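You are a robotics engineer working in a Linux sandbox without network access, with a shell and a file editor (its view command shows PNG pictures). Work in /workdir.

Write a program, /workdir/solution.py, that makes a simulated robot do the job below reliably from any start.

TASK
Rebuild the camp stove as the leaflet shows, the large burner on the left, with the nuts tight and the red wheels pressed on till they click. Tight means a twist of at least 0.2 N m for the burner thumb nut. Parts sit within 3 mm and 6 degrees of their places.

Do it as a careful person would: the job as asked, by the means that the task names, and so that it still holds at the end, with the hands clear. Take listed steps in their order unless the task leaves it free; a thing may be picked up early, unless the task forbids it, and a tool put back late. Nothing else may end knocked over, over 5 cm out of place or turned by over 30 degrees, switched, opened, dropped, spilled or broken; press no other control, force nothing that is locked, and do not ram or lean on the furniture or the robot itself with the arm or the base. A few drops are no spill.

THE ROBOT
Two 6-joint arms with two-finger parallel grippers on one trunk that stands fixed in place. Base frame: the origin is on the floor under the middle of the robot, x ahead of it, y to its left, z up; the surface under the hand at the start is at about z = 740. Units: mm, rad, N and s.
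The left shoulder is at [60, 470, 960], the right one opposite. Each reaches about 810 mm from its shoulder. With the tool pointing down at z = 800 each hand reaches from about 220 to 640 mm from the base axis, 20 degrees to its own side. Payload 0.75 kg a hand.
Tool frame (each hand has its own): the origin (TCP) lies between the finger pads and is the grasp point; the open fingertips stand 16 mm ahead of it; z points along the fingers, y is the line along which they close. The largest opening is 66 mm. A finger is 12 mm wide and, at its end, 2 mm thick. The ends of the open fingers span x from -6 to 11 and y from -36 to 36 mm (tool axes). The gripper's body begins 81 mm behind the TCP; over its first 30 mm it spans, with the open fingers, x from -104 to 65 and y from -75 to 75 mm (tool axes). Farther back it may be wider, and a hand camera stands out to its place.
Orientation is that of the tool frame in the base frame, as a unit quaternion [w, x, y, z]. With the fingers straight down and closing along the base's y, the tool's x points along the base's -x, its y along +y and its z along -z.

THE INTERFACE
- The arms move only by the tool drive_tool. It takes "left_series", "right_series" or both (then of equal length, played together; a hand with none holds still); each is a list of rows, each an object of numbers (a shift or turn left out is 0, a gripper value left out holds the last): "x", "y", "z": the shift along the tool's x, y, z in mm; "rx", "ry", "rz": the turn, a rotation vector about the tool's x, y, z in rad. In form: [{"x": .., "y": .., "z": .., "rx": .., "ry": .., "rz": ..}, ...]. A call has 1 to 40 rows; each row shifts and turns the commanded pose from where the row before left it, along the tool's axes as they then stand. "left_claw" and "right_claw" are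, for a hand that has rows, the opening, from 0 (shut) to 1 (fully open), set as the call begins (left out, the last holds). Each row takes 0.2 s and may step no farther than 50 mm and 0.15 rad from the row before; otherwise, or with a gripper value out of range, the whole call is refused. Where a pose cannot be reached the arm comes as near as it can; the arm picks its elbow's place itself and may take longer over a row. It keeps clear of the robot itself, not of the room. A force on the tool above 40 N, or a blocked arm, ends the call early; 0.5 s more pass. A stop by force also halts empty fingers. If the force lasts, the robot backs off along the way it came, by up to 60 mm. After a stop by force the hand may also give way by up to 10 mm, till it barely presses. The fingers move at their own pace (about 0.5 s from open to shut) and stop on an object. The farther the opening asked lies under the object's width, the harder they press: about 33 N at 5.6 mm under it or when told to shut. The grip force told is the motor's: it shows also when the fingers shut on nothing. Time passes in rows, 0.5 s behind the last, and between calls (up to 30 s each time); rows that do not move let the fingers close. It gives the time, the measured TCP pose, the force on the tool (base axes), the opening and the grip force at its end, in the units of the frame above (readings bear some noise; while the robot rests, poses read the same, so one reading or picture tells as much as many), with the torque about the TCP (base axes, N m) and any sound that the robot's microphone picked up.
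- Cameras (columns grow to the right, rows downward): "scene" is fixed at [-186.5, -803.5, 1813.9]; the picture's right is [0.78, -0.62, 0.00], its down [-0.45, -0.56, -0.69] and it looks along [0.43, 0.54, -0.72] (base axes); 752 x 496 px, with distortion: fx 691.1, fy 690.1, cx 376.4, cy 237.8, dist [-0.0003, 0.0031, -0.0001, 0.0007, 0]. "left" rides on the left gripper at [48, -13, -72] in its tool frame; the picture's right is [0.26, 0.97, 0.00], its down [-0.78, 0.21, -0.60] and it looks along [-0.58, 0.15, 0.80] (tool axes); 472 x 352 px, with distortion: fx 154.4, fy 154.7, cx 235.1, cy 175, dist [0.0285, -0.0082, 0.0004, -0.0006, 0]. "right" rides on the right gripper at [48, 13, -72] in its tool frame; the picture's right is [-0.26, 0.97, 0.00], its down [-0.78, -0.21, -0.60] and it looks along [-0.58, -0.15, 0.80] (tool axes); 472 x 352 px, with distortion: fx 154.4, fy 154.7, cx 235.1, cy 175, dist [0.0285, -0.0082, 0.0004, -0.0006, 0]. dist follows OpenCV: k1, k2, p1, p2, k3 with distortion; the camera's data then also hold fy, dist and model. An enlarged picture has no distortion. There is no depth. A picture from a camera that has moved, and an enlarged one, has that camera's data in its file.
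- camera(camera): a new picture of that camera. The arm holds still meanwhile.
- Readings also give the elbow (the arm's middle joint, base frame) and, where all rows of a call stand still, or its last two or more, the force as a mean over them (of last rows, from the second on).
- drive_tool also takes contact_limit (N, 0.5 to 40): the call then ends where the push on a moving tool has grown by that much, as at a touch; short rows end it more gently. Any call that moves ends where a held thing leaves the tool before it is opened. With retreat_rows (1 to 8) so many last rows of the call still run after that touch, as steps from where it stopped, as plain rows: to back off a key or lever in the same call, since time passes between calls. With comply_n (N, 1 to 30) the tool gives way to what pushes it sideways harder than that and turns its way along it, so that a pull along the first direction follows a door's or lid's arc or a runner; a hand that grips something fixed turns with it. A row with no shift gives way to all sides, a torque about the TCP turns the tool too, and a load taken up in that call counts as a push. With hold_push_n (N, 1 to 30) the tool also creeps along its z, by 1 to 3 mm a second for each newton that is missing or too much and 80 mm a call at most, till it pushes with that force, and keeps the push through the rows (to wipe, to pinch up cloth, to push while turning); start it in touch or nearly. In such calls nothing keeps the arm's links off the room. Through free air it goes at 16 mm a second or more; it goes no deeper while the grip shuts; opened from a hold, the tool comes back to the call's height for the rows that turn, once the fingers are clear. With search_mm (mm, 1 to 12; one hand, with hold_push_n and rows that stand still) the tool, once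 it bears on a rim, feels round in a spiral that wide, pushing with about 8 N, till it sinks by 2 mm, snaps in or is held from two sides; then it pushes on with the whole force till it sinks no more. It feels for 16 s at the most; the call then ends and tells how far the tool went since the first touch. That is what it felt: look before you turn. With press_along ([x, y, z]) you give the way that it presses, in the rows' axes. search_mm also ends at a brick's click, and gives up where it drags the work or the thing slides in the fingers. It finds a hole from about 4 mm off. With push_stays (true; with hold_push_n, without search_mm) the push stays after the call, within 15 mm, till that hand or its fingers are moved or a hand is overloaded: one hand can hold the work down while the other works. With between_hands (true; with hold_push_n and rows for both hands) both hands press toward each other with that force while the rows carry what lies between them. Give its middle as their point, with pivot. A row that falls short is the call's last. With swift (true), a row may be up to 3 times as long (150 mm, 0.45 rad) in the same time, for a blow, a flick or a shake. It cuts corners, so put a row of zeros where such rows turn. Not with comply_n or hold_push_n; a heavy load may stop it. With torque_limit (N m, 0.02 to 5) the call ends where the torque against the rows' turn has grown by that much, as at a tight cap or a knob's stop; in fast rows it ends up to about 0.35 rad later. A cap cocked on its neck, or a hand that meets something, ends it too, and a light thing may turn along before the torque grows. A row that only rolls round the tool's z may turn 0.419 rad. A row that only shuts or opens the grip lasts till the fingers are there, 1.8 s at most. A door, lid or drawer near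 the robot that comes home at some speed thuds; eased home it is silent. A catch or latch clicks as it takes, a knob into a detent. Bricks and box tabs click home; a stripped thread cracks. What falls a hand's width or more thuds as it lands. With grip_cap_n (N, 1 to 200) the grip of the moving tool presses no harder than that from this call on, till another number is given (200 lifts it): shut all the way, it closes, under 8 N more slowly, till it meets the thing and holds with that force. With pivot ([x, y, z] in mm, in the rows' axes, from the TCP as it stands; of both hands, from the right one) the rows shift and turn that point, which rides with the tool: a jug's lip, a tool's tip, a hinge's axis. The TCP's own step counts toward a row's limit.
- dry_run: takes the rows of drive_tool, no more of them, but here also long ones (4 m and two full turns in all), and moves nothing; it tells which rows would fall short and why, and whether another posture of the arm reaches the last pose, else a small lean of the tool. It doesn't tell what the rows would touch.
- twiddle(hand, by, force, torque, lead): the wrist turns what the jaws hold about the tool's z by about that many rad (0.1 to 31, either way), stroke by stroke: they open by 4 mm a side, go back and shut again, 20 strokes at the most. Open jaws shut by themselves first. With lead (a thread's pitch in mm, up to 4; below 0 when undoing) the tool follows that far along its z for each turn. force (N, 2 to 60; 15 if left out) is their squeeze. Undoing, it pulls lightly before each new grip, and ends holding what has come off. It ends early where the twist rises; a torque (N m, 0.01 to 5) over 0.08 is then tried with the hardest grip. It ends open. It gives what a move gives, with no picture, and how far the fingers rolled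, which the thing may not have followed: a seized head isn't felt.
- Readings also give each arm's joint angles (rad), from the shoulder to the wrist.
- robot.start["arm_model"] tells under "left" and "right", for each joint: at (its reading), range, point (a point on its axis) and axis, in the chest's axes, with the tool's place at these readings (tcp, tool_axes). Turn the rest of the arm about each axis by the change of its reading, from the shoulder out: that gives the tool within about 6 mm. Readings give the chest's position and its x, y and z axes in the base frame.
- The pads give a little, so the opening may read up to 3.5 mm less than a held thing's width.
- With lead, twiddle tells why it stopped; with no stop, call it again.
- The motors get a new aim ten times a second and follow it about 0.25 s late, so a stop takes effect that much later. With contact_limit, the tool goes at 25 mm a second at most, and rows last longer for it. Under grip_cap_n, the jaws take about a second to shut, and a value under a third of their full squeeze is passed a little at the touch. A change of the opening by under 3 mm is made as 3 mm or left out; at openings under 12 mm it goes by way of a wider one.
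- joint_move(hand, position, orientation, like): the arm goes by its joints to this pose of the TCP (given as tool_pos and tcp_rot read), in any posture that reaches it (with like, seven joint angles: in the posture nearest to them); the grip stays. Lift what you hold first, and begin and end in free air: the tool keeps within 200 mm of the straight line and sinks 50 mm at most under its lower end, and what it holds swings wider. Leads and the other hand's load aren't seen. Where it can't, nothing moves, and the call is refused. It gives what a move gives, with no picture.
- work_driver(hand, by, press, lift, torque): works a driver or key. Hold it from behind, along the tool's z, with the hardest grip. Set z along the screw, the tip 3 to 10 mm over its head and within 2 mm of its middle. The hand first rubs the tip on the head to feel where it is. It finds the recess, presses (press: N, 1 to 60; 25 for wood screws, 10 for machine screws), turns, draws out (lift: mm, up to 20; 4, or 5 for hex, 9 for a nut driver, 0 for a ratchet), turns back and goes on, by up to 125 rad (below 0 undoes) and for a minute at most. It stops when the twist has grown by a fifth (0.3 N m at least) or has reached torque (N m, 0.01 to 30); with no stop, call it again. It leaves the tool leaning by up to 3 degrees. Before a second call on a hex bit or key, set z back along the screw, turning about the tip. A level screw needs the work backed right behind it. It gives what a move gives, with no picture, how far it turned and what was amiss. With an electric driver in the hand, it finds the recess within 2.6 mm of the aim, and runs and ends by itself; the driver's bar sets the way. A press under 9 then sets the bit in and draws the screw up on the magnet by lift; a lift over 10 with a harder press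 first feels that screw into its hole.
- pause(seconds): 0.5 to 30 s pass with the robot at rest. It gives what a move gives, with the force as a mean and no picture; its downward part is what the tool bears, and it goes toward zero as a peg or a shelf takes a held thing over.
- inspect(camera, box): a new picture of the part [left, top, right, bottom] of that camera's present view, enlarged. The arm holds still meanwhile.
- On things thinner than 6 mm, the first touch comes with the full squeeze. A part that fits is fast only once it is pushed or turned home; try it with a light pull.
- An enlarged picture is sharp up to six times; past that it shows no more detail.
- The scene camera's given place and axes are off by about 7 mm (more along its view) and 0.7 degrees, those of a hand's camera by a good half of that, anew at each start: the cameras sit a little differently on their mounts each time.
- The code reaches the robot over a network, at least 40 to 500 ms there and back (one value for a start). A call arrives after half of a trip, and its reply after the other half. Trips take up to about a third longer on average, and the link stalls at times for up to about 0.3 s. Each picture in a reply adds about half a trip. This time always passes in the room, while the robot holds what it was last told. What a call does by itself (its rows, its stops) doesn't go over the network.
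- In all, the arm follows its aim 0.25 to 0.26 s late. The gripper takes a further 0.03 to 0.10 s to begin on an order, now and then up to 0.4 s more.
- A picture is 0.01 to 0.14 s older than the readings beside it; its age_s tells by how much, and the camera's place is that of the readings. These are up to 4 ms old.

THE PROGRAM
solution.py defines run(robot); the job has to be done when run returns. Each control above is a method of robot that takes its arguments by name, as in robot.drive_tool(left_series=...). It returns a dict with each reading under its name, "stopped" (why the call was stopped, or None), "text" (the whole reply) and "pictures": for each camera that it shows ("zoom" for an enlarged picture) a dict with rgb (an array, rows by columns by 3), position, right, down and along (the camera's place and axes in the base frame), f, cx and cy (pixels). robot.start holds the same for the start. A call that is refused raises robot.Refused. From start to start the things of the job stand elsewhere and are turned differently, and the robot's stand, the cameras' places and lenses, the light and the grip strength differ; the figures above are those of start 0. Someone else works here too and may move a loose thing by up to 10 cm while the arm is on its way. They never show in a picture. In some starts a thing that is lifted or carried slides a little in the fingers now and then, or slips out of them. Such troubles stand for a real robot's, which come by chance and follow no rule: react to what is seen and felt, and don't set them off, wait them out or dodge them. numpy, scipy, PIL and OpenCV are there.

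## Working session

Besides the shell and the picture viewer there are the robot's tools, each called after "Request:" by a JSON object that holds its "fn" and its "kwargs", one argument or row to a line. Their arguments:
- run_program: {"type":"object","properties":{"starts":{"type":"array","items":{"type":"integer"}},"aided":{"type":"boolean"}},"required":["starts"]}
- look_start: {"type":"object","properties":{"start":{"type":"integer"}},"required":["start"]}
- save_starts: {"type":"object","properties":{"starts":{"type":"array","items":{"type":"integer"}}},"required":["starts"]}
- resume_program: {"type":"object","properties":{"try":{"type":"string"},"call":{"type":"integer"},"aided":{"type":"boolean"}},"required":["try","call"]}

Start 0 reads:
clock: 0.0
left_tool_pos: [364.1, 206.3, 1039.5]
left_tcp_rot: [-0.004, 0.0, 1.0, 0.003]
left_wrist_force: [-1.0, 0.2, 0.1]
left_torque: [0.06, -0.01, -0.05]
left_width: 66.1
left_gripper_force: 0.0
left_joint angles: [0.714, 0.155, 0.0, 1.442, 0.0, 1.557, 0.714]
left_elbow: [139.2, 400.8, 1247.1]
right_tool_pos: [388.7, -153.2, 973.0]
right_tcp_rot: [-0.003, -0.001, 1.0, -0.004]
right_wrist_force: [0.2, 0.1, 0.3]
right_torque: [0.02, -0.01, -0.03]
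right_width: 66.1
right_gripper_force: 0.0
right_joint angles: [0.768, 0.363, 0.0, 1.365, -0.002, 1.426, 0.766]
right_elbow: [177.1, -357.0, 1219.1]
chest position: [-0.0, -0.2, 960.1]
chest axes: [[1.0, 0.0004, 0.0], [-0.0004, 1.0, 0.0], [0.0, 0.0, 1.0]]
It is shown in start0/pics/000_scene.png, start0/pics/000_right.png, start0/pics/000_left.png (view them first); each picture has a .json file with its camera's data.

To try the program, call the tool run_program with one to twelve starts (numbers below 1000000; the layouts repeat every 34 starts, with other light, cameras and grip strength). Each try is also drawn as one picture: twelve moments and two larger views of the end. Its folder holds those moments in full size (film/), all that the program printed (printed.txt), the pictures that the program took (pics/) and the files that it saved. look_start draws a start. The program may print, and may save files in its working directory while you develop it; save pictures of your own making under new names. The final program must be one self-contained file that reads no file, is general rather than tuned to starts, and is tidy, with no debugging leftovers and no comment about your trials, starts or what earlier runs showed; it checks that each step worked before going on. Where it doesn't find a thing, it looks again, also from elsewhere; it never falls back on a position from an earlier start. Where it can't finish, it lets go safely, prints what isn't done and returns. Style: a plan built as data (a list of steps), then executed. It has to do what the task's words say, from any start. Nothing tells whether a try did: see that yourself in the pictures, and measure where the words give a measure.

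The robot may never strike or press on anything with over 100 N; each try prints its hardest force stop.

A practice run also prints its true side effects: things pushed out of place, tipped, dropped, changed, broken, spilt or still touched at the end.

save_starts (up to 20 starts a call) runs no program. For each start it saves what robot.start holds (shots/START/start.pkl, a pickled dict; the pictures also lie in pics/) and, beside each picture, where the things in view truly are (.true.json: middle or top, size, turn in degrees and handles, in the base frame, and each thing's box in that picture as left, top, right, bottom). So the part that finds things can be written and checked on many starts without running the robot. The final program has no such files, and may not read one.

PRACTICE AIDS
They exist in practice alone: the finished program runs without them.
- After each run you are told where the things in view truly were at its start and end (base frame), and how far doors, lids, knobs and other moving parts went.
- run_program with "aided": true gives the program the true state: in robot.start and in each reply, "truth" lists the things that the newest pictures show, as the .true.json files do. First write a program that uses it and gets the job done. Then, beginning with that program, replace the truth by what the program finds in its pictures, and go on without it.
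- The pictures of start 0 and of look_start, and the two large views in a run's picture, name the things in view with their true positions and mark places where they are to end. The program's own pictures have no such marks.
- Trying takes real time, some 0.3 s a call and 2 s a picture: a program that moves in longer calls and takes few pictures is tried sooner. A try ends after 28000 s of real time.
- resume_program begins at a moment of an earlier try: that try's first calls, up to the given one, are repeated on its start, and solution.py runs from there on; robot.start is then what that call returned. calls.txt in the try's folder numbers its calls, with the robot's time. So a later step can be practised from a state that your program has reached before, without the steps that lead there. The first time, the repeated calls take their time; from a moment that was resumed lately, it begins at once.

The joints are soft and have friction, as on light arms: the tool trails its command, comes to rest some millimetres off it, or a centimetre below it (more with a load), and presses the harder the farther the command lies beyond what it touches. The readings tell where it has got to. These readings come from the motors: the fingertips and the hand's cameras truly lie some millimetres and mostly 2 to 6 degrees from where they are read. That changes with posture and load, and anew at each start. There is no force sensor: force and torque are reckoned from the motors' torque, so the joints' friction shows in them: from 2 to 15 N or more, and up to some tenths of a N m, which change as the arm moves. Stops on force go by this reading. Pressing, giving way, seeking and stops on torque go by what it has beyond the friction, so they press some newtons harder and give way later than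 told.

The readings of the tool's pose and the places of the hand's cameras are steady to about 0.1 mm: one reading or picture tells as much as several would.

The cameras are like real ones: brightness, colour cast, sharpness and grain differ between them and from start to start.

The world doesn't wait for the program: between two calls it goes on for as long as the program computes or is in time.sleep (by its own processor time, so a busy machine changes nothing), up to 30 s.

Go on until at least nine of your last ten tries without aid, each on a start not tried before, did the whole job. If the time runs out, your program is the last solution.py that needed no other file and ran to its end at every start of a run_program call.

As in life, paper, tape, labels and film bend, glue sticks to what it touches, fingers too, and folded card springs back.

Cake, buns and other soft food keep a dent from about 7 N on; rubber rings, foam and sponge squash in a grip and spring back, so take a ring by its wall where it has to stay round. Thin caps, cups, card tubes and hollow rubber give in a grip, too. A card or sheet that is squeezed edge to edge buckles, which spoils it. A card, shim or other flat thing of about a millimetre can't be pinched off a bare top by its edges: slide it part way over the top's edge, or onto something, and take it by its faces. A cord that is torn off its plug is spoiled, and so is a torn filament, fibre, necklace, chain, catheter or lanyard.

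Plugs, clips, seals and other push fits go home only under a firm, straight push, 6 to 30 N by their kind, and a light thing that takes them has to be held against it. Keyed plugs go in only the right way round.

```bash
cd /workdir; ls -laR . | head -50; cat start0/pics/*.json; nproc; free -g; python3 -c "import cv2, scipy, numpy; print(cv2.__version__, scipy.__version__, numpy.__version__)"
```

```text
.:
total 16
drwxr-xr-x  4 agent agent 4096 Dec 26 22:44 .
drwxr-xr-x 22 root  root  4096 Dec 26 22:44 ..
drwxr-xr-x  2 agent agent 4096 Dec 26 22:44 pics
drwxr-xr-x  3 agent agent 4096 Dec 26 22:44 start0

./pics:
total 8
drwxr-xr-x 2 agent agent 4096 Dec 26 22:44 .
drwxr-xr-x 4 agent agent 4096 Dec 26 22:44 ..

./start0:
total 12
drwxr-xr-x 3 agent agent 4096 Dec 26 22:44 .
drwxr-xr-x 4 agent agent 4096 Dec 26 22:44 ..
drwxr-xr-x 2 agent agent 4096 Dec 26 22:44 pics

./start0/pics:
total 1084
drwxr-xr-x 2 agent agent   4096 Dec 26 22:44 .
drwxr-xr-x 3 agent agent   4096 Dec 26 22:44 ..
-rw-r--r-- 1 agent agent    274 Jan  1  1970 000_left.json
-rw-r--r-- 1 agent agent 230680 Jan  1  1970 000_left.png
-rw-r--r-- 1 agent agent    278 Jan  1  1970 000_right.json
-rw-r--r-- 1 agent agent 244229 Jan  1  1970 000_right.png
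-rw-r--r-- 1 agent agent    275 Jan  1  1970 000_scene.json
-rw-r--r-- 1 agent agent 607054 Jan  1  1970 000_scene.png
{"position": [315.8, 192.4, 1111.8], "right": [-0.2561, 0.9666, 0.0096], "down": [0.7809, 0.201, 0.5914], "along": [0.5697, 0.1591, -0.8063], "f": 154.4, "cx": 235.1, "cy": 175.0, "fy": 154.7, "dist": [0.0285, -0.0082, 0.0004, -0.0006, 0], "model": "radial", "age_s": 0.134}{"position": [340.3, -140.0, 1045.8], "right": [0.2542, 0.9671, -0.0093], "down": [0.7796, -0.1993, 0.5939], "along": [0.5725, -0.1582, -0.8045], "f": 154.4, "cx": 235.1, "cy": 175.0, "fy": 154.7, "dist": [0.0285, -0.0082, 0.0004, -0.0006, 0], "model": "radial", "age_s": 0.142}{"position": [-186.5, -803.5, 1813.9], "right": [0.7829, -0.6221, 0.0], "down": [-0.4473, -0.5629, -0.695], "along": [0.4324, 0.5441, -0.719], "f": 691.1, "cx": 376.4, "cy": 237.8, "fy": 690.1, "dist": [-0.0003, 0.0031, -0.0001, 0.0007, 0], "model": "radial", "age_s": 0.126}2
               total        used        free      shared  buff/cache   available
Mem:               3           0           3           0           0           3
Swap:              0           0           0
4.12.0 1.16.1 2.3.5
```

View /workdir/start0/pics/000_scene.png

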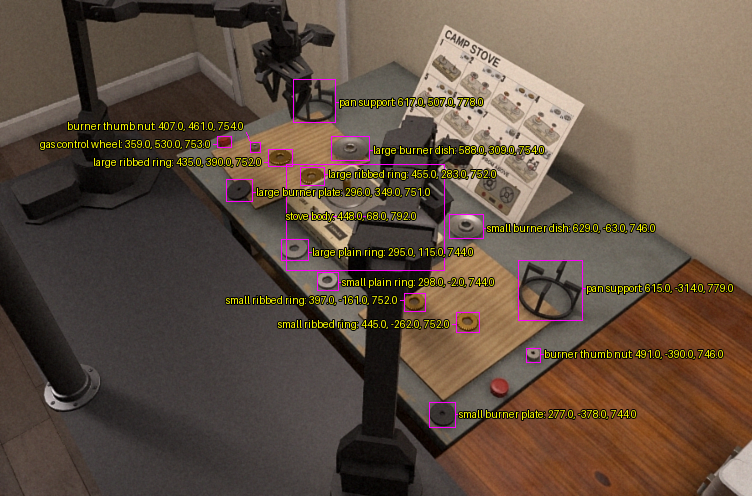

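View /workdir/start0/pics/000_right.png

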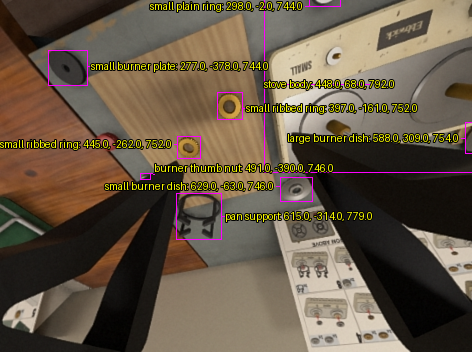

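View /workdir/start0/pics/000_left.png

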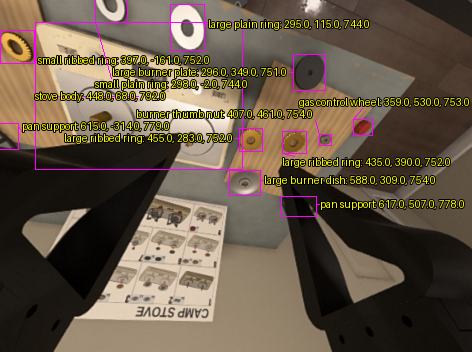

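Request:
{"fn": "save_starts", "kwargs": {
  "starts": [0,1,2,3,4,5,6,7,8,9,10,11,12,13,14,15,16,17,18,19]
}}

```text
shots/0: start.pkl, pics/000_scene.true.json, pics/000_right.true.json, pics/000_left.true.json
shots/1: start.pkl, pics/000_scene.true.json, pics/000_right.true.json, pics/000_left.true.json
shots/2: start.pkl, pics/000_scene.true.json, pics/000_right.true.json, pics/000_left.true.json
shots/3: start.pkl, pics/000_scene.true.json, pics/000_right.true.json, pics/000_left.true.json
shots/4: start.pkl, pics/000_scene.true.json, pics/000_right.true.json, pics/000_left.true.json
shots/5: start.pkl, pics/000_scene.true.json, pics/000_right.true.json, pics/000_left.true.json
shots/6: start.pkl, pics/000_scene.true.json, pics/000_right.true.json, pics/000_left.true.json
shots/7: start.pkl, pics/000_scene.true.json, pics/000_right.true.json, pics/000_left.true.json
shots/8: start.pkl, pics/000_scene.true.json, pics/000_right.true.json, pics/000_left.true.json
shots/9: start.pkl, pics/000_scene.true.json, pics/000_right.true.json, pics/000_left.true.json
shots/10: start.pkl, pics/000_scene.true.json, pics/000_right.true.json, pics/000_left.true.json
shots/11: start.pkl, pics/000_scene.true.json, pics/000_right.true.json, pics/000_left.true.json
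shots/12: start.pkl, pics/000_scene.true.json, pics/000_right.true.json, pics/000_left.true.json
shots/13: start.pkl, pics/000_scene.true.json, pics/000_right.true.json, pics/000_left.true.json
shots/14: start.pkl, pics/000_scene.true.json, pics/000_right.true.json, pics/000_left.true.json
shots/15: start.pkl, pics/000_scene.true.json, pics/000_right.true.json, pics/000_left.true.json
shots/16: start.pkl, pics/000_scene.true.json, pics/000_right.true.json, pics/000_left.true.json
shots/17: start.pkl, pics/000_scene.true.json, pics/000_right.true.json, pics/000_left.true.json
shots/18: start.pkl, pics/000_scene.true.json, pics/000_right.true.json, pics/000_left.true.json
shots/19: start.pkl, pics/000_scene.true.json, pics/000_right.true.json, pics/000_left.true.json
```

Request:
{"fn": "save_starts", "kwargs": {
  "starts": [20,21,22,23,24,25,26,27,28,29,30,31,32,33]
}}

```text
shots/20: start.pkl, pics/000_scene.true.json, pics/000_right.true.json, pics/000_left.true.json
shots/21: start.pkl, pics/000_scene.true.json, pics/000_right.true.json, pics/000_left.true.json
shots/22: start.pkl, pics/000_scene.true.json, pics/000_right.true.json, pics/000_left.true.json
shots/23: start.pkl, pics/000_scene.true.json, pics/000_right.true.json, pics/000_left.true.json
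shots/24: start.pkl, pics/000_scene.true.json, pics/000_right.true.json, pics/000_left.true.json
shots/25: start.pkl, pics/000_scene.true.json, pics/000_right.true.json, pics/000_left.true.json
shots/26: start.pkl, pics/000_scene.true.json, pics/000_right.true.json, pics/000_left.true.json
shots/27: start.pkl, pics/000_scene.true.json, pics/000_right.true.json, pics/000_left.true.json
shots/28: start.pkl, pics/000_scene.true.json, pics/000_right.true.json, pics/000_left.true.json
shots/29: start.pkl, pics/000_scene.true.json, pics/000_right.true.json, pics/000_left.true.json
shots/30: start.pkl, pics/000_scene.true.json, pics/000_right.true.json, pics/000_left.true.json
shots/31: start.pkl, pics/000_scene.true.json, pics/000_right.true.json, pics/000_left.true.json
shots/32: start.pkl, pics/000_scene.true.json, pics/000_right.true.json, pics/000_left.true.json
shots/33: start.pkl, pics/000_scene.true.json, pics/000_right.true.json, pics/000_left.true.json
```

```bash
cd /workdir; ls -R shots/0; cat shots/0/pics/000_scene.true.json; echo; python3 -c "
import pickle
d=pickle.load(open('shots/0/start.pkl','rb'))
for k,v in d.items():
    if k=='pictures':
        for c,p in v.items(): print(c,{a:(b.shape if a=='rgb' else b) for a,b in p.items()})
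    else: print(k,repr(v))
"
```

```text
shots/0:
pics
start.pkl

shots/0/pics:
000_left.json
000_left.png
000_left.true.json
000_right.json
000_right.png
000_right.true.json
000_scene.json
000_scene.png
000_scene.true.json
{"time_s": 0.0, "things": [{"name": "stove body", "centre": [448.0, 68.0, 792.0], "size": [320.0, 206.0, 105.0], "yaw": -89.0, "tilt": 0, "foot_top_z": [740.0, 845.0], "box": [286, 164, 444, 270]}, {"name": "large burner dish", "centre": [588.0, 309.0, 754.0], "size": [92.0, 92.0, 12.0], "yaw": -85.0, "tilt": 0, "foot_top_z": [748.0, 760.0], "box": [331, 136, 369, 160]}, {"name": "large ribbed ring", "centre": [455.0, 283.0, 752.0], "size": [56.0, 56.0, 8.0], "yaw": 72.0, "tilt": 0, "foot_top_z": [748.0, 756.0], "box": [300, 167, 324, 185]}, {"name": "large plain ring", "centre": [295.0, 115.0, 744.0], "size": [56.0, 56.0, 8.0], "yaw": 5.0, "tilt": 0, "foot_top_z": [740.0, 748.0], "box": [281, 239, 308, 260]}, {"name": "large ribbed ring", "centre": [435.0, 390.0, 752.0], "size": [56.0, 56.0, 8.0], "yaw": -95.0, "tilt": 0, "foot_top_z": [748.0, 756.0], "box": [268, 149, 292, 166]}, {"name": "large burner plate", "centre": [296.0, 349.0, 751.0], "size": [58.0, 58.0, 8.0], "yaw": -150.0, "tilt": 14, "foot_top_z": [737.0, 765.0], "box": [226, 179, 252, 201]}, {"name": "pan support", "centre": [617.0, 507.0, 778.0], "size": [112.0, 112.0, 66.0], "yaw": 84.0, "tilt": 5, "foot_top_z": [738.0, 817.0], "box": [293, 79, 335, 122]}, {"name": "small burner dish", "centre": [629.0, -63.0, 746.0], "size": [76.0, 76.0, 12.0], "yaw": 120.0, "tilt": 0, "foot_top_z": [740.0, 752.0], "box": [449, 214, 483, 238]}, {"name": "small ribbed ring", "centre": [397.0, -161.0, 752.0], "size": [42.0, 42.0, 8.0], "yaw": -149.0, "tilt": 0, "foot_top_z": [748.0, 756.0], "box": [404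, 293, 425, 311]}, {"name": "small plain ring", "centre": [298.0, -2.0, 744.0], "size": [42.0, 42.0, 8.0], "yaw": 169.0, "tilt": 0, "foot_top_z": [740.0, 748.0], "box": [317, 272, 338, 290]}, {"name": "small ribbed ring", "centre": [445.0, -262.0, 752.0], "size": [42.0, 42.0, 8.0], "yaw": 88.0, "tilt": 0, "foot_top_z": [748.0, 756.0], "box": [456, 312, 479, 332]}, {"name": "small burner plate", "centre": [277.0, -378.0, 744.0], "size": [44.0, 44.0, 8.0], "yaw": -149.0, "tilt": 0, "foot_top_z": [740.0, 748.0], "box": [429, 402, 455, 427]}, {"name": "pan support", "centre": [615.0, -314.0, 779.0], "size": [112.0, 112.0, 66.0], "yaw": 153.0, "tilt": 6, "foot_top_z": [738.0, 820.0], "box": [518, 260, 582, 320]}, {"name": "burner thumb nut", "centre": [407.0, 461.0, 754.0], "size": [25.0, 25.0, 12.0], "yaw": -52.0, "tilt": 0, "foot_top_z": [748.0, 760.0], "box": [250, 142, 260, 152]}, {"name": "gas control wheel", "centre": [359.0, 530.0, 753.0], "size": [32.0, 32.0, 17.0], "yaw": 15.0, "tilt": 20, "foot_top_z": [738.0, 768.0], "box": [217, 136, 231, 147]}, {"name": "burner thumb nut", "centre": [491.0, -390.0, 746.0], "size": [25.0, 25.0, 12.0], "yaw": -100.0, "tilt": 0, "foot_top_z": [740.0, 752.0], "box": [526, 348, 540, 362]}]}
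stopped None
text 'clock: 0.0\nleft_tool_pos: [364.1, 206.3, 1039.5]\nleft_tcp_rot: [-0.004, 0.0, 1.0, 0.003]\nleft_wrist_force: [-1.0, 0.2, 0.1]\nleft_torque: [0.06, -0.01, -0.05]\nleft_width: 66.1\nleft_gripper_force: 0.0\nleft_joint angles: [0.714, 0.155, 0.0, 1.442, 0.0, 1.557, 0.714]\nleft_elbow: [139.2, 400.8, 1247.1]\nright_tool_pos: [388.7, -153.2, 973.0]\nright_tcp_rot: [-0.003, -0.001, 1.0, -0.004]\nright_wrist_force: [0.2, 0.1, 0.3]\nright_torque: [0.02, -0.01, -0.03]\nright_width: 66.1\nright_gripper_force: 0.0\nright_joint angles: [0.768, 0.363, 0.0, 1.365, -0.002, 1.426, 0.766]\nright_elbow: [177.1, -357.0, 1219.1]\nchest position: [-0.0, -0.2, 960.1]\nchest axes: [[1.0, 0.0004, 0.0], [-0.0004, 1.0, 0.0], [0.0, 0.0, 1.0]]'
clock 0.0
left_tool_pos [364.1, 206.3, 1039.5]
left_tcp_rot [-0.004, 0.0, 1.0, 0.003]
left_wrist_force [-1.0, 0.2, 0.1]
left_torque [0.06, -0.01, -0.05]
left_width 66.1
left_gripper_force 0.0
left_joint angles [0.714, 0.155, 0.0, 1.442, 0.0, 1.557, 0.714]
left_elbow [139.2, 400.8, 1247.1]
right_tool_pos [388.7, -153.2, 973.0]
right_tcp_rot [-0.003, -0.001, 1.0, -0.004]
right_wrist_force [0.2, 0.1, 0.3]
right_torque [0.02, -0.01, -0.03]
right_width 66.1
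right_gripper_force 0.0
right_joint angles [0.768, 0.363, 0.0, 1.365, -0.002, 1.426, 0.766]
right_elbow [177.1, -357.0, 1219.1]
chest position [-0.0, -0.2, 960.1]
chest axes [[1.0, 0.0004, 0.0], [-0.0004, 1.0, 0.0], [0.0, 0.0, 1.0]]
scene {'position': array([-186.5, -803.5, 1813.9]), 'right': array([ 0.7829, -0.6221,  0.    ]), 'down': array([-0.4473, -0.5629, -0.695 ]), 'along': array([ 0.4324,  0.5441, -0.719 ]), 'f': 691.1, 'cx': 376.4, 'cy': 237.8, 'fy': 690.1, 'dist': array([-0.0003,  0.0031, -0.0001,  0.0007,  0.    ]), 'model': 'radial', 'age_s': 0.126, 'rgb': (496, 752, 3)}
right {'position': array([ 340.3, -140. , 1045.8]), 'right': array([ 0.2542,  0.9671, -0.0093]), 'down': array([ 0.7796, -0.1993,  0.5939]), 'along': array([ 0.5725, -0.1582, -0.8045]), 'f': 154.4, 'cx': 235.1, 'cy': 175.0, 'fy': 154.7, 'dist': array([ 0.0285, -0.0082,  0.0004, -0.0006,  0.    ]), 'model': 'radial', 'age_s': 0.142, 'rgb': (352, 472, 3)}
left {'position': array([ 315.8,  192.4, 1111.8]), 'right': array([-0.2561,  0.9666,  0.0096]), 'down': array([0.7809, 0.201 , 0.5914]), 'along': array([ 0.5697,  0.1591, -0.8063]), 'f': 154.4, 'cx': 235.1, 'cy': 175.0, 'fy': 154.7, 'dist': array([ 0.0285, -0.0082,  0.0004, -0.0006,  0.    ]), 'model': 'radial', 'age_s': 0.134, 'rgb': (352, 472, 3)}
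arm_model {'left': {'at': [0.71419, 0.15499, 0.0, 1.44234, 0.00035, 1.55648, 0.71314], 'range': [[-3.05433, 3.05433], [-1.81514, 1.22173], [0.0, 0.0], [0.03491, 3.10669], [-3.05433, 3.05433], [-1.8326, 2.19911], [-3.05433, 3.05433]], 'point': [[60.0, 470.0, -48.0], [60.0, 470.0, 0.0], [60.0, 470.0, 0.0], [139.5, 401.1, 287.2], [290.5, 270.2, 281.9], [366.1, 204.7, 279.2], [365.1, 205.5, 174.5]], 'axis': [[0.0, 0.0, -1.0], [0.655, 0.7557, 0.0], [0.0, 0.0, 0.0], [0.655, 0.7557, 0.0], [-0.7554, 0.6547, 0.0265], [0.6549, 0.7557, -0.0004], [0.0095, -0.0077, 0.9999]], 'slides': [False, False, False, False, False, False, False], 'tcp': [364.3, 206.2, 79.5], 'tool_axes': [[-1.0, 0.0001, 0.0087], [0.0001, 1.0, 0.0077], [-0.0087, 0.0077, -0.9999]]}, 'right': {'at': [0.76742, 0.3625, 0.0, 1.36432, -0.0014, 1.42524, 0.76533], 'range': [[-3.05433, 3.05433], [-1.81514, 1.22173], [0.0, 0.0], [0.03491, 3.10669], [-3.05433, 3.05433], [-1.8326, 2.19911], [-3.05433, 3.05433]], 'point': [[60.0, -470.0, -48.1], [60.0, -470.0, 0.0], [60.0, -470.0, 0.0], [176.6, -357.5, 259.4], [318.8, -220.3, 228.3], [389.9, -151.7, 212.8], [389.2, -152.6, 108.0]], 'axis': [[0.0, 0.0, 1.0], [-0.6943, 0.7197, 0.0], [0.0, 0.0, 0.0], [-0.6943, 0.7197, 0.0], [0.7109, 0.6859, -0.1554], [-0.6945, 0.7195, -0.0013], [-0.0066, -0.0082, -0.9999]], 'slides': [False, False, False, False, False, False, False], 'tcp': [388.7, -153.3, 13.0], 'tool_axes': [[-1.0, -0.0015, 0.0058], [-0.0016, 1.0, -0.0082], [-0.0058, -0.0082, -1.0]]}}
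```

```bash
cd /workdir; python3 -c "
from PIL import Image
import numpy as np
for k in range(3):
    W=Image.new('RGB',(752*2,496*2))
    for i in range(4):
        W.paste(Image.open(f'shots/{k*4+i}/pics/000_scene.png'),((i%2)*752,(i//2)*496))
    W.save(f'/tmp/m{k}.png')
"
cat > solution.py <<'E'
def run(robot):
    print(robot.start['text'])
    r=robot.inspect(camera='scene', box=[410,15,600,225])
    print(r['text'])
    print({k:(v if k!='rgb' else v.shape) for k,v in r['pictures']['zoom'].items()})
    r=robot.inspect(camera='scene', box=[420,20,520,120])
    r=robot.inspect(camera='scene', box=[490,60,590,160])
    r=robot.inspect(camera='scene', box=[200,70,400,270])
    r=robot.inspect(camera='scene', box=[390,230,600,440])
    r=robot.inspect(camera='left', box=[60,195,240,330])
    print({k:(v if k!='rgb' else v.shape) for k,v in r['pictures']['zoom'].items()})
    r=robot.inspect(camera='right', box=[270,190,440,350])
E
```

```text
(no output)
```

Request:
{"fn": "run_program", "kwargs": {
  "starts": [0],
  "aided": true
}}

```text
start 0: the program ran to its end; ended at 2 s after 7 calls; force stops 0; side effects: none; picture: runs/003_start0/film.png
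truly, at the start (base frame, mm): stove body middle [448.0, 68.0, 792.0], turned -89.0 degrees; large burner dish middle [588.0, 309.0, 754.0], turned -85.0 degrees; large ribbed ring middle [455.0, 283.0, 752.0], turned 72.0 degrees; large plain ring middle [295.0, 115.0, 744.0], turned 5.0 degrees; large ribbed ring middle [435.0, 390.0, 752.0], turned -95.0 degrees; large burner plate middle [296.0, 349.0, 751.0], turned -150.0 degrees; pan support middle [617.0, 507.0, 778.0], turned 84.0 degrees; small burner dish middle [629.0, -63.0, 746.0], turned 120.0 degrees; small ribbed ring middle [397.0, -161.0, 752.0], turned -149.0 degrees; small plain ring middle [298.0, -2.0, 744.0], turned 169.0 degrees; small ribbed ring middle [445.0, -262.0, 752.0], turned 88.0 degrees; small burner plate middle [277.0, -378.0, 744.0], turned -149.0 degrees; pan support middle [615.0, -314.0, 779.0], turned 153.0 degrees; burner thumb nut middle [407.0, 461.0, 754.0], turned -52.0 degrees; gas control wheel middle [359.0, 530.0, 753.0], turned 15.0 degrees; burner thumb nut middle [491.0, -390.0, 746.0], turned -100.0 degrees
truly, at the end (base frame, mm): stove body middle [448.0, 68.0, 792.0], turned -89.0 degrees; large burner dish middle [588.0, 309.0, 754.0], turned -85.0 degrees; large ribbed ring middle [455.0, 283.0, 752.0], turned 72.0 degrees; large plain ring middle [295.0, 115.0, 744.0], turned 5.0 degrees; large ribbed ring middle [435.0, 390.0, 752.0], turned -95.0 degrees; large burner plate middle [296.0, 349.0, 751.0], turned -150.0 degrees; pan support middle [617.0, 507.0, 778.0], turned 84.0 degrees; small burner dish middle [629.0, -63.0, 746.0], turned 120.0 degrees; small ribbed ring middle [397.0, -161.0, 752.0], turned -149.0 degrees; small plain ring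 middle [298.0, -2.0, 744.0], turned 169.0 degrees; small ribbed ring middle [445.0, -262.0, 752.0], turned 88.0 degrees; small burner plate middle [277.0, -378.0, 744.0], turned -149.0 degrees; pan support middle [615.0, -314.0, 779.0], turned 153.0 degrees; burner thumb nut middle [407.0, 461.0, 754.0], turned -52.0 degrees; gas control wheel middle [359.0, 530.0, 753.0], turned 15.0 degrees; burner thumb nut middle [491.0, -390.0, 746.0], turned -100.0 degrees
clock: 0.0
left_tool_pos: [364.1, 206.3, 1039.5]
left_tcp_rot: [-0.004, 0.0, 1.0, 0.003]
left_wrist_force: [-1.0, 0.2, 0.1]
left_torque: [0.06, -0.01, -0.05]
left_width: 66.1
left_gripper_force: 0.0
left_joint angles: [0.714, 0.155, 0.0, 1.442, 0.0, 1.557, 0.714]
left_elbow: [139.2, 400.8, 1247.1]
right_tool_pos: [388.7, -153.2, 973.0]
right_tcp_rot: [-0.003, -0.001, 1.0, -0.004]
right_wrist_force: [0.2, 0.1, 0.3]
right_torque: [0.02, -0.01, -0.03]
right_width: 66.1
right_gripper_force: 0.0
right_joint angles: [0.768, 0.363, 0.0, 1.365, -0.002, 1.426, 0.766]
right_elbow: [177.1, -357.0, 1219.1]
chest position: [-0.0, -0.2, 960.1]
chest axes: [[1.0, 0.0004, 0.0], [-0.0004, 1.0, 0.0], [0.0, 0.0, 1.0]]
2.36 times; it has an f, cx and cy of its own
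{'position': array([-186.5, -803.5, 1813.9]), 'right': array([ 0.7829, -0.6221,  0.    ]), 'down': array([-0.4473, -0.5629, -0.695 ]), 'along': array([ 0.4324,  0.5441, -0.719 ]), 'f': 1634.3, 'cx': 72.1, 'cy': 527.3, 'age_s': 0.122, 'rgb': (497, 752, 3)}
{'position': array([ 315.9,  192.3, 1111.9]), 'right': array([-0.2558,  0.9667,  0.0096]), 'down': array([0.781 , 0.2007, 0.5914]), 'along': array([ 0.5698,  0.1589, -0.8063]), 'f': 409.8, 'cx': 456.2, 'cy': -51.5, 'age_s': 0.136, 'rgb': (351, 472, 3)}
```

View /tmp/m0.png

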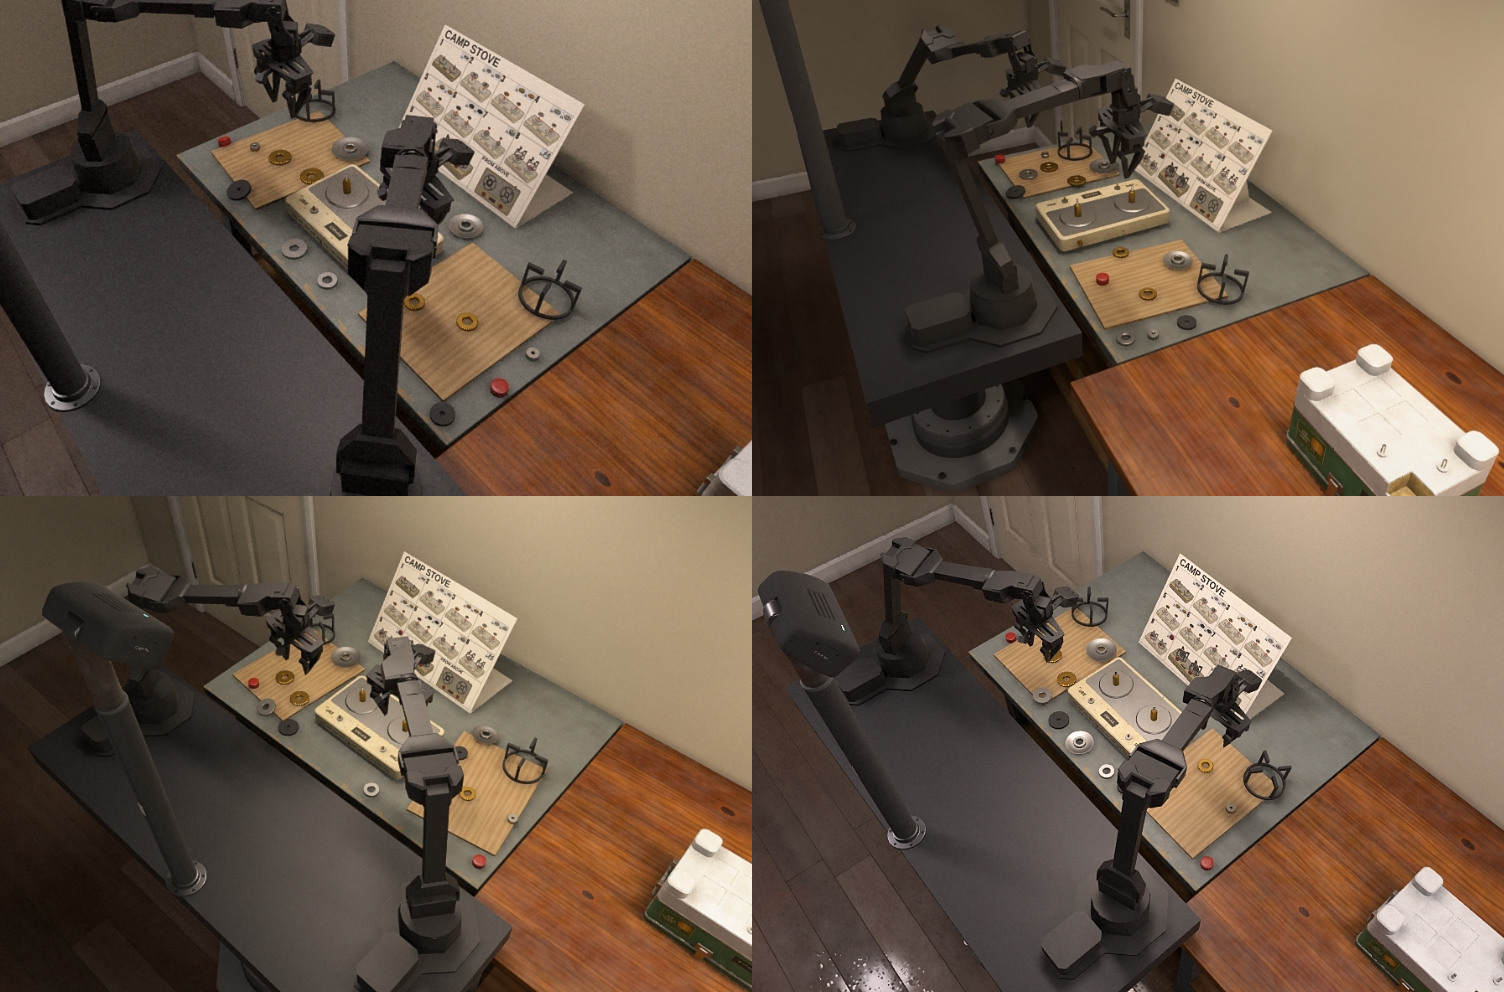

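```bash
cd /workdir; ls -R runs | head -50; cat runs/003_start0/calls.txt; python3 - <<'E'
import json,glob
for s in range(34):
    T={}
    for c in ['scene','left','right']:
        for t in json.load(open(f'shots/{s}/pics/000_{c}.true.json'))['things']:
            T[(t['name'],tuple(t['centre']))]=t
    b=[t for t in T.values() if t['name']=='stove body']
    print(s,len(T),[(t['centre'],t['yaw'],t['size']) for t in b], 'tilts',[(t['name'],t['tilt']) for t in T.values() if t['tilt']>0])
E
```

```text
runs:
003_start0

runs/003_start0:
calls.txt
film
film.png
pics
printed.txt
solution.py

runs/003_start0/film:
00_0s.png
01_0s.png
02_0s.png
03_0s.png
04_0s.png
05_0s.png
06_2s.png
07_2s.png
08_2s.png
09_2s.png
10_2s.png
11_2s.png

runs/003_start0/pics:
000_left.json
000_left.png
000_right.json
000_right.png
000_scene.json
000_scene.png
001_zoom.json
001_zoom.png
002_zoom.json
002_zoom.png
003_zoom.json
003_zoom.png
004_zoom.json
004_zoom.png
005_zoom.json
005_zoom.png
006_zoom.json
006_zoom.png
007_zoom.json
007_zoom.png
1 0.1 s inspect
2 0.5 s inspect
3 0.8 s inspect
4 1.1 s inspect
5 1.4 s inspect
6 1.7 s inspect
7 2.0 s inspect
0 16 [([448.0, 68.0, 792.0], -89.0, [320.0, 206.0, 105.0])] tilts [('large burner plate', 14), ('pan support', 5), ('pan support', 6), ('gas control wheel', 20)]
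1 16 [([450.0, -122.0, 792.0], 180.0, [320.0, 206.0, 105.0])] tilts [('large burner plate', 12), ('pan support', 6)]
2 16 [([463.0, 20.0, 792.0], -92.0, [320.0, 206.0, 105.0])] tilts [('large plain ring', 14), ('pan support', 6), ('small burner dish', 10)]
3 16 [([465.0, -25.0, 792.0], -90.0, [320.0, 206.0, 105.0])] tilts [('pan support', 7), ('small burner plate', 14), ('pan support', 7)]
4 16 [([465.0, -125.0, 792.0], -90.0, [320.0, 206.0, 105.0])] tilts [('large plain ring', 10), ('large burner plate', 13)]
5 16 [([523.0, -26.0, 792.0], -90.0, [320.0, 206.0, 105.0])] tilts [('large plain ring', 12), ('pan support', 5), ('small plain ring', 13), ('pan support', 6)]
6 16 [([534.0, 26.0, 792.0], 0.0, [320.0, 206.0, 105.0])] tilts [('large burner dish', 11), ('large plain ring', 13), ('pan support', 7), ('small burner plate', 15), ('pan support', 7)]
7 16 [([465.0, -25.0, 792.0], -90.0, [320.0, 206.0, 105.0])] tilts [('pan support', 6)]
8 16 [([515.0, 25.0, 792.0], -90.0, [320.0, 206.0, 105.0])] tilts [('large plain ring', 11), ('large burner plate', 17), ('pan support', 7)]
9 16 [([465.0, -25.0, 792.0], -90.0, [320.0, 206.0, 105.0])] tilts [('pan support', 8), ('pan support', 5)]
10 16 [([548.0, 14.0, 792.0], 171.0, [320.0, 206.0, 105.0])] tilts [('large burner plate', 16), ('pan support', 8), ('small burner dish', 12), ('pan support', 7)]
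11 16 [([515.0, 25.0, 792.0], -90.0, [320.0, 206.0, 105.0])] tilts [('large burner plate', 9), ('pan support', 6), ('pan support', 5)]
12 16 [([437.0, -78.0, 792.0], -90.0, [320.0, 206.0, 105.0])] tilts [('small plain ring', 20), ('gas control wheel', 20)]
13 16 [([465.0, -125.0, 792.0], -90.0, [320.0, 206.0, 105.0])] tilts [('small burner dish', 13), ('pan support', 5)]
14 16 [([560.0, -9.0, 792.0], 175.0, [320.0, 206.0, 105.0])] tilts [('large burner dish', 12), ('small burner plate', 21), ('pan support', 6), ('burner thumb nut', 38)]
15 16 [([430.0, -137.0, 792.0], 179.0, [320.0, 206.0, 105.0])] tilts [('pan support', 7), ('small burner plate', 16), ('pan support', 6)]
16 16 [([515.0, -75.0, 792.0], -90.0, [320.0, 206.0, 105.0])] tilts [('pan support', 8), ('pan support', 7)]
17 16 [([465.0, -75.0, 792.0], -90.0, [320.0, 206.0, 105.0])] tilts [('pan support', 5), ('pan support', 7)]
18 16 [([465.0, 25.0, 792.0], -90.0, [320.0, 206.0, 105.0])] tilts [('small burner dish', 15), ('pan support', 5)]
19 16 [([515.0, -75.0, 792.0], -90.0, [320.0, 206.0, 105.0])] tilts [('large burner dish', 8), ('large plain ring', 13), ('pan support', 6), ('pan support', 8), ('gas control wheel', 20)]
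20 16 [([515.0, -25.0, 792.0], -90.0, [320.0, 206.0, 105.0])] tilts [('pan support', 8), ('pan support', 7)]
21 16 [([515.0, -75.0, 792.0], -90.0, [320.0, 206.0, 105.0])] tilts [('large burner plate', 9), ('pan support', 8)]
22 16 [([489.0, 17.0, 792.0], -7.0, [320.0, 206.0, 105.0])] tilts [('pan support', 6), ('small burner dish', 11), ('gas control wheel', 23)]
23 16 [([465.0, -25.0, 792.0], -90.0, [320.0, 206.0, 105.0])] tilts [('pan support', 5), ('small burner dish', 14), ('small plain ring', 15), ('pan support', 7)]
24 16 [([565.0, -75.0, 792.0], -90.0, [320.0, 206.0, 105.0])] tilts [('pan support', 5), ('small burner plate', 11)]
25 16 [([575.0, 102.0, 792.0], 179.0, [320.0, 206.0, 105.0])] tilts [('large plain ring', 11), ('large burner plate', 14), ('pan support', 5), ('small burner plate', 13)]
26 16 [([434.0, -12.0, 792.0], -8.0, [320.0, 206.0, 105.0])] tilts [('pan support', 6), ('small plain ring', 22), ('small burner plate', 14), ('pan support', 7)]
27 16 [([515.0, -125.0, 792.0], -90.0, [320.0, 206.0, 105.0])] tilts [('pan support', 5), ('small burner plate', 18), ('pan support', 8)]
28 16 [([465.0, -25.0, 792.0], -90.0, [320.0, 206.0, 105.0])] tilts [('large burner plate', 15), ('pan support', 6), ('small burner plate', 17), ('pan support', 7)]
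29 16 [([513.0, -11.0, 792.0], 0.0, [320.0, 206.0, 105.0])] tilts [('large burner plate', 11), ('pan support', 6), ('pan support', 6)]
30 16 [([507.0, -167.0, 792.0], -5.0, [320.0, 206.0, 105.0])] tilts [('large burner dish', 10), ('large burner plate', 14), ('small burner plate', 16), ('burner thumb nut', 31)]
31 16 [([518.0, -12.0, 792.0], -165.0, [320.0, 206.0, 105.0])] tilts [('large burner dish', 11), ('pan support', 5), ('pan support', 6)]
32 16 [([465.0, -25.0, 792.0], -90.0, [320.0, 206.0, 105.0])] tilts [('gas control wheel', 29), ('burner thumb nut', 26)]
33 16 [([456.0, -12.0, 792.0], 176.0, [320.0, 206.0, 105.0])] tilts [('large burner dish', 10), ('small plain ring', 15), ('pan support', 5), ('gas control wheel', 25)]
```

View /workdir/runs/003_start0/pics/001_zoom.png

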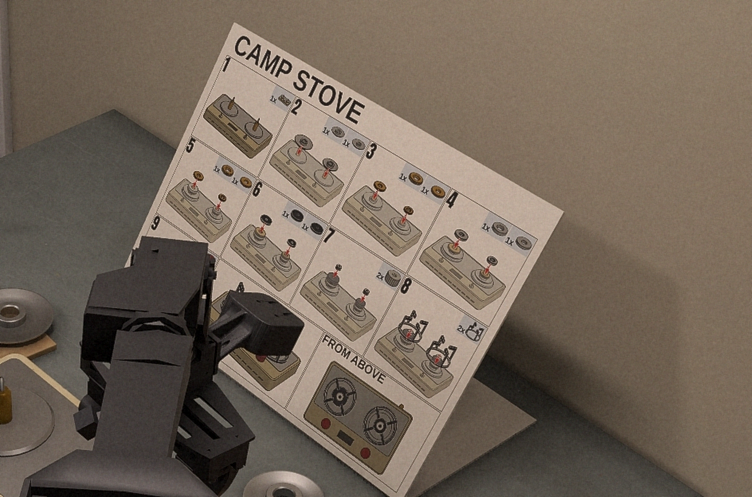

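View /workdir/runs/003_start0/pics/005_zoom.png

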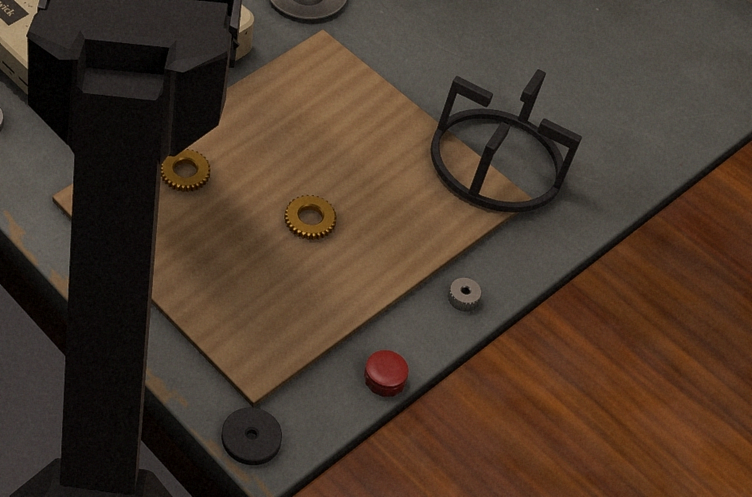

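View /workdir/runs/003_start0/film.png

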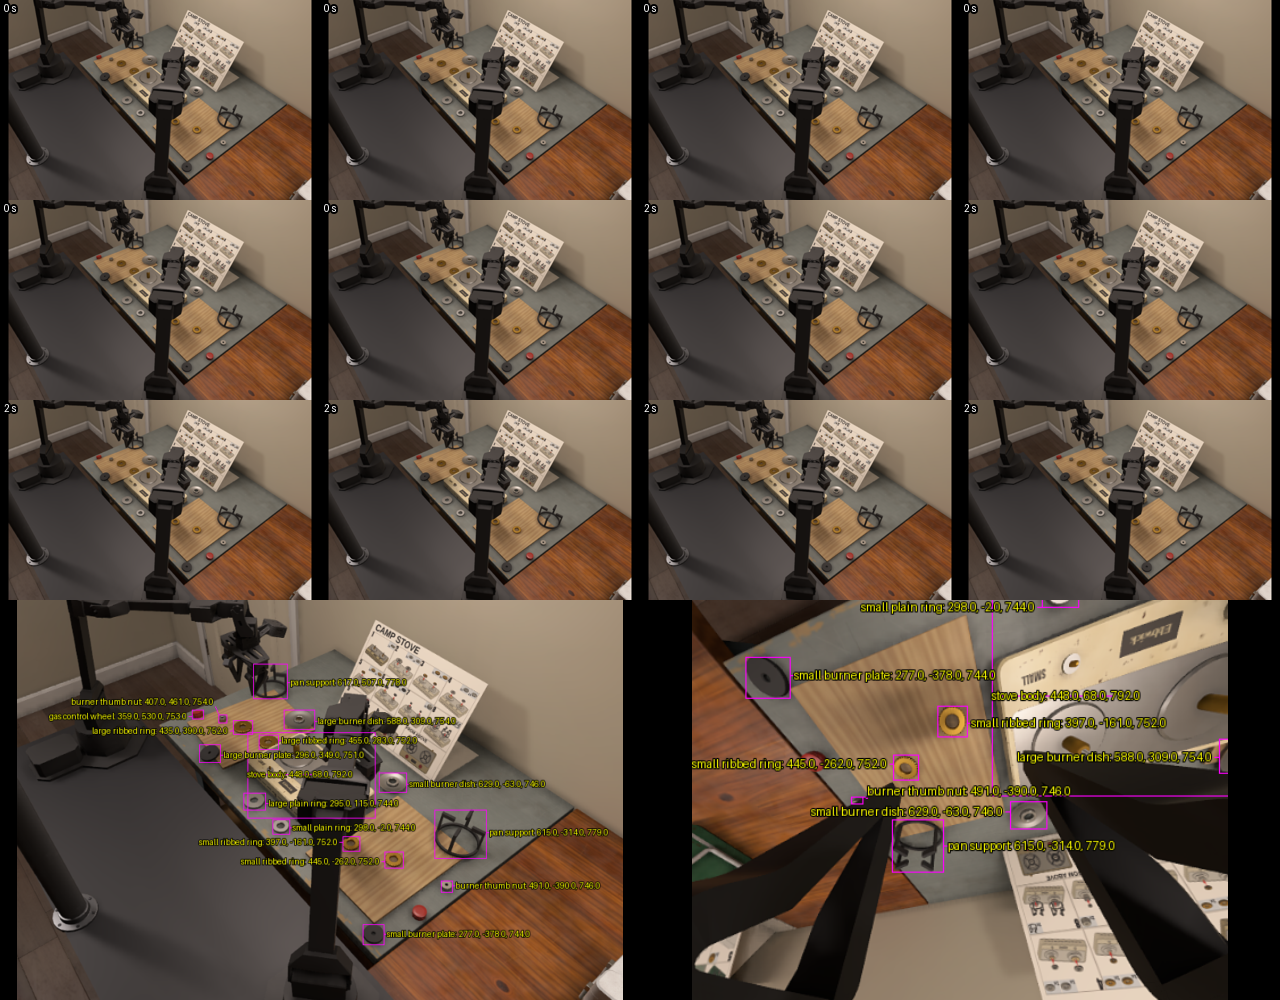

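```bash
cd /workdir; cat > solution.py <<'E'
import numpy as np
def run(robot):
    r=robot.drive_tool(right_series=[{'x':10,'y':-25,'z':-3}]*10,left_series=[{'x':0,'y':20}]*10)
    print(r['text']); print(r.keys(), r['pictures'].keys())
    r=robot.inspect(camera='scene', box=[385,15,600,230])
    for b in [[415,30,500,105],[480,60,580,150],[400,70,490,145],[470,110,560,190],[385,110,480,200],[450,150,540,230]]:
        r=robot.inspect(camera='scene', box=b)
    r=robot.inspect(camera='scene', box=[280,150,450,280])
    r=robot.inspect(camera='scene', box=[290,160,390,240])
E
```

```text
(no output)
```

Request:
{"fn": "run_program", "kwargs": {
  "starts": [0],
  "aided": true
}}

```text
start 0: the program ran to its end; ended at 6 s after 10 calls; force stops 0; side effects: none; picture: runs/004_start0/film.png
truly, at the start (base frame, mm): stove body middle [448.0, 68.0, 792.0], turned -89.0 degrees; large burner dish middle [588.0, 309.0, 754.0], turned -85.0 degrees; large ribbed ring middle [455.0, 283.0, 752.0], turned 72.0 degrees; large plain ring middle [295.0, 115.0, 744.0], turned 5.0 degrees; large ribbed ring middle [435.0, 390.0, 752.0], turned -95.0 degrees; large burner plate middle [296.0, 349.0, 751.0], turned -150.0 degrees; pan support middle [617.0, 507.0, 778.0], turned 84.0 degrees; small burner dish middle [629.0, -63.0, 746.0], turned 120.0 degrees; small ribbed ring middle [397.0, -161.0, 752.0], turned -149.0 degrees; small plain ring middle [298.0, -2.0, 744.0], turned 169.0 degrees; small ribbed ring middle [445.0, -262.0, 752.0], turned 88.0 degrees; small burner plate middle [277.0, -378.0, 744.0], turned -149.0 degrees; pan support middle [615.0, -314.0, 779.0], turned 153.0 degrees; burner thumb nut middle [407.0, 461.0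, 754.0], turned -52.0 degrees; gas control wheel middle [359.0, 530.0, 753.0], turned 15.0 degrees; burner thumb nut middle [491.0, -390.0, 746.0], turned -100.0 degrees
truly, at the end (base frame, mm): stove body middle [448.0, 68.0, 792.0], turned -89.0 degrees; large burner dish middle [588.0, 309.0, 754.0], turned -85.0 degrees; large ribbed ring middle [455.0, 283.0, 752.0], turned 72.0 degrees; large plain ring middle [295.0, 115.0, 744.0], turned 5.0 degrees; large ribbed ring middle [435.0, 390.0, 752.0], turned -95.0 degrees; large burner plate middle [296.0, 349.0, 751.0], turned -150.0 degrees; pan support middle [617.0, 507.0, 778.0], turned 84.0 degrees; small burner dish middle [629.0, -63.0, 746.0], turned 120.0 degrees; small ribbed ring middle [397.0, -161.0, 752.0], turned -149.0 degrees; small plain ring middle [298.0, -2.0, 744.0], turned 169.0 degrees; small ribbed ring middle [445.0, -262.0, 752.0], turned 88.0 degrees; small burner plate middle [277.0, -378.0, 744.0], turned -149.0 degrees; pan support middle [615.0, -314.0, 779.0], turned 153.0 degrees; burner thumb nut middle [407.0, 461.0, 754.0], turned -52.0 degrees; gas control wheel middle [359.0, 530.0, 753.0], turned 15.0 degrees; burner thumb nut middle [491.0, -390.0, 746.0], turned -100.0 degrees
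clock: 2.6
left_tool_pos: [366.5, 404.5, 1037.6]
left_tcp_rot: [-0.013, 0.0, 1.0, 0.003]
left_wrist_force: [8.0, -2.2, 3.9]
left_torque: [0.07, 0.21, 0.05]
left_width: 66.1
left_gripper_force: 0.1
left_joint angles: [0.211, -0.131, 0.0, 1.794, 0.0, 1.504, 0.209]
left_elbow: [80.1, 465.9, 1265.1]
right_tool_pos: [292.2, -402.5, 1003.9]
right_tcp_rot: [-0.003, -0.002, 1.0, 0.003]
right_wrist_force: [7.1, 3.2, 0.2]
right_torque: [0.02, -0.26, -0.01]
right_width: 66.1
right_gripper_force: 0.1
right_joint angles: [0.278, -0.365, 0.0, 2.129, 0.007, 1.382, 0.272]
right_elbow: [10.1, -483.9, 1260.8]
left joints allow a turn about the tool's z of: [3.142, -2.793]
right joints allow a turn about the tool's z of: [2.793, -3.316]
chest position: [-0.0, -0.2, 960.1]
chest axes: [[1.0, 0.0, 0.0], [0.0, 1.0, 0.0], [0.0, 0.0, 1.0]]
dict_keys(['stopped', 'text', 'clock', 'left_tool_pos', 'left_tcp_rot', 'left_wrist_force', 'left_torque', 'left_width', 'left_gripper_force', 'left_joint angles', 'left_elbow', 'right_tool_pos', 'right_tcp_rot', 'right_wrist_force', 'right_torque', 'right_width', 'right_gripper_force', 'right_joint angles', 'right_elbow', "left joints allow a turn about the tool's z of", "right joints allow a turn about the tool's z of", 'chest position', 'chest axes', 'truth', 'pictures']) dict_keys([])
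```

View /workdir/runs/004_start0/pics/001_zoom.png

```text
The path /workdir/runs/004_start0/pics/001_zoom.png does not exist. Please provide a valid path.
```

```bash
cd /workdir; ls runs/004_start0/pics; cat > mont.py <<'E'
import sys
from PIL import Image
def mont(out, files, cols=2, scale=1.0):
    ims=[Image.open(f).convert('RGB') for f in files]
    ims=[i.resize((int(i.width*scale),int(i.height*scale)),Image.LANCZOS) for i in ims]
    w=max(i.width for i in ims);h=max(i.height for i in ims)
    rows=(len(ims)+cols-1)//cols
    W=Image.new('RGB',(w*cols,h*rows))
    for k,i in enumerate(ims): W.paste(i,((k%cols)*w,(k//cols)*h))
    W.save(out)
if __name__=='__main__':
    mont(sys.argv[1],sys.argv[4:],int(sys.argv[2]),float(sys.argv[3]))
E
python3 mont.py /tmp/a.png 2 1 runs/004_start0/pics/00[2-7]_zoom.png; python3 mont.py /tmp/b.png 2 1 runs/004_start0/pics/00[89]_zoom.png
```

```text
000_left.json
000_left.png
000_right.json
000_right.png
000_scene.json
000_scene.png
002_zoom.json
002_zoom.png
003_zoom.json
003_zoom.png
004_zoom.json
004_zoom.png
005_zoom.json
005_zoom.png
006_zoom.json
006_zoom.png
007_zoom.json
007_zoom.png
008_zoom.json
008_zoom.png
009_zoom.json
009_zoom.png
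011_zoom.json
011_zoom.png
```

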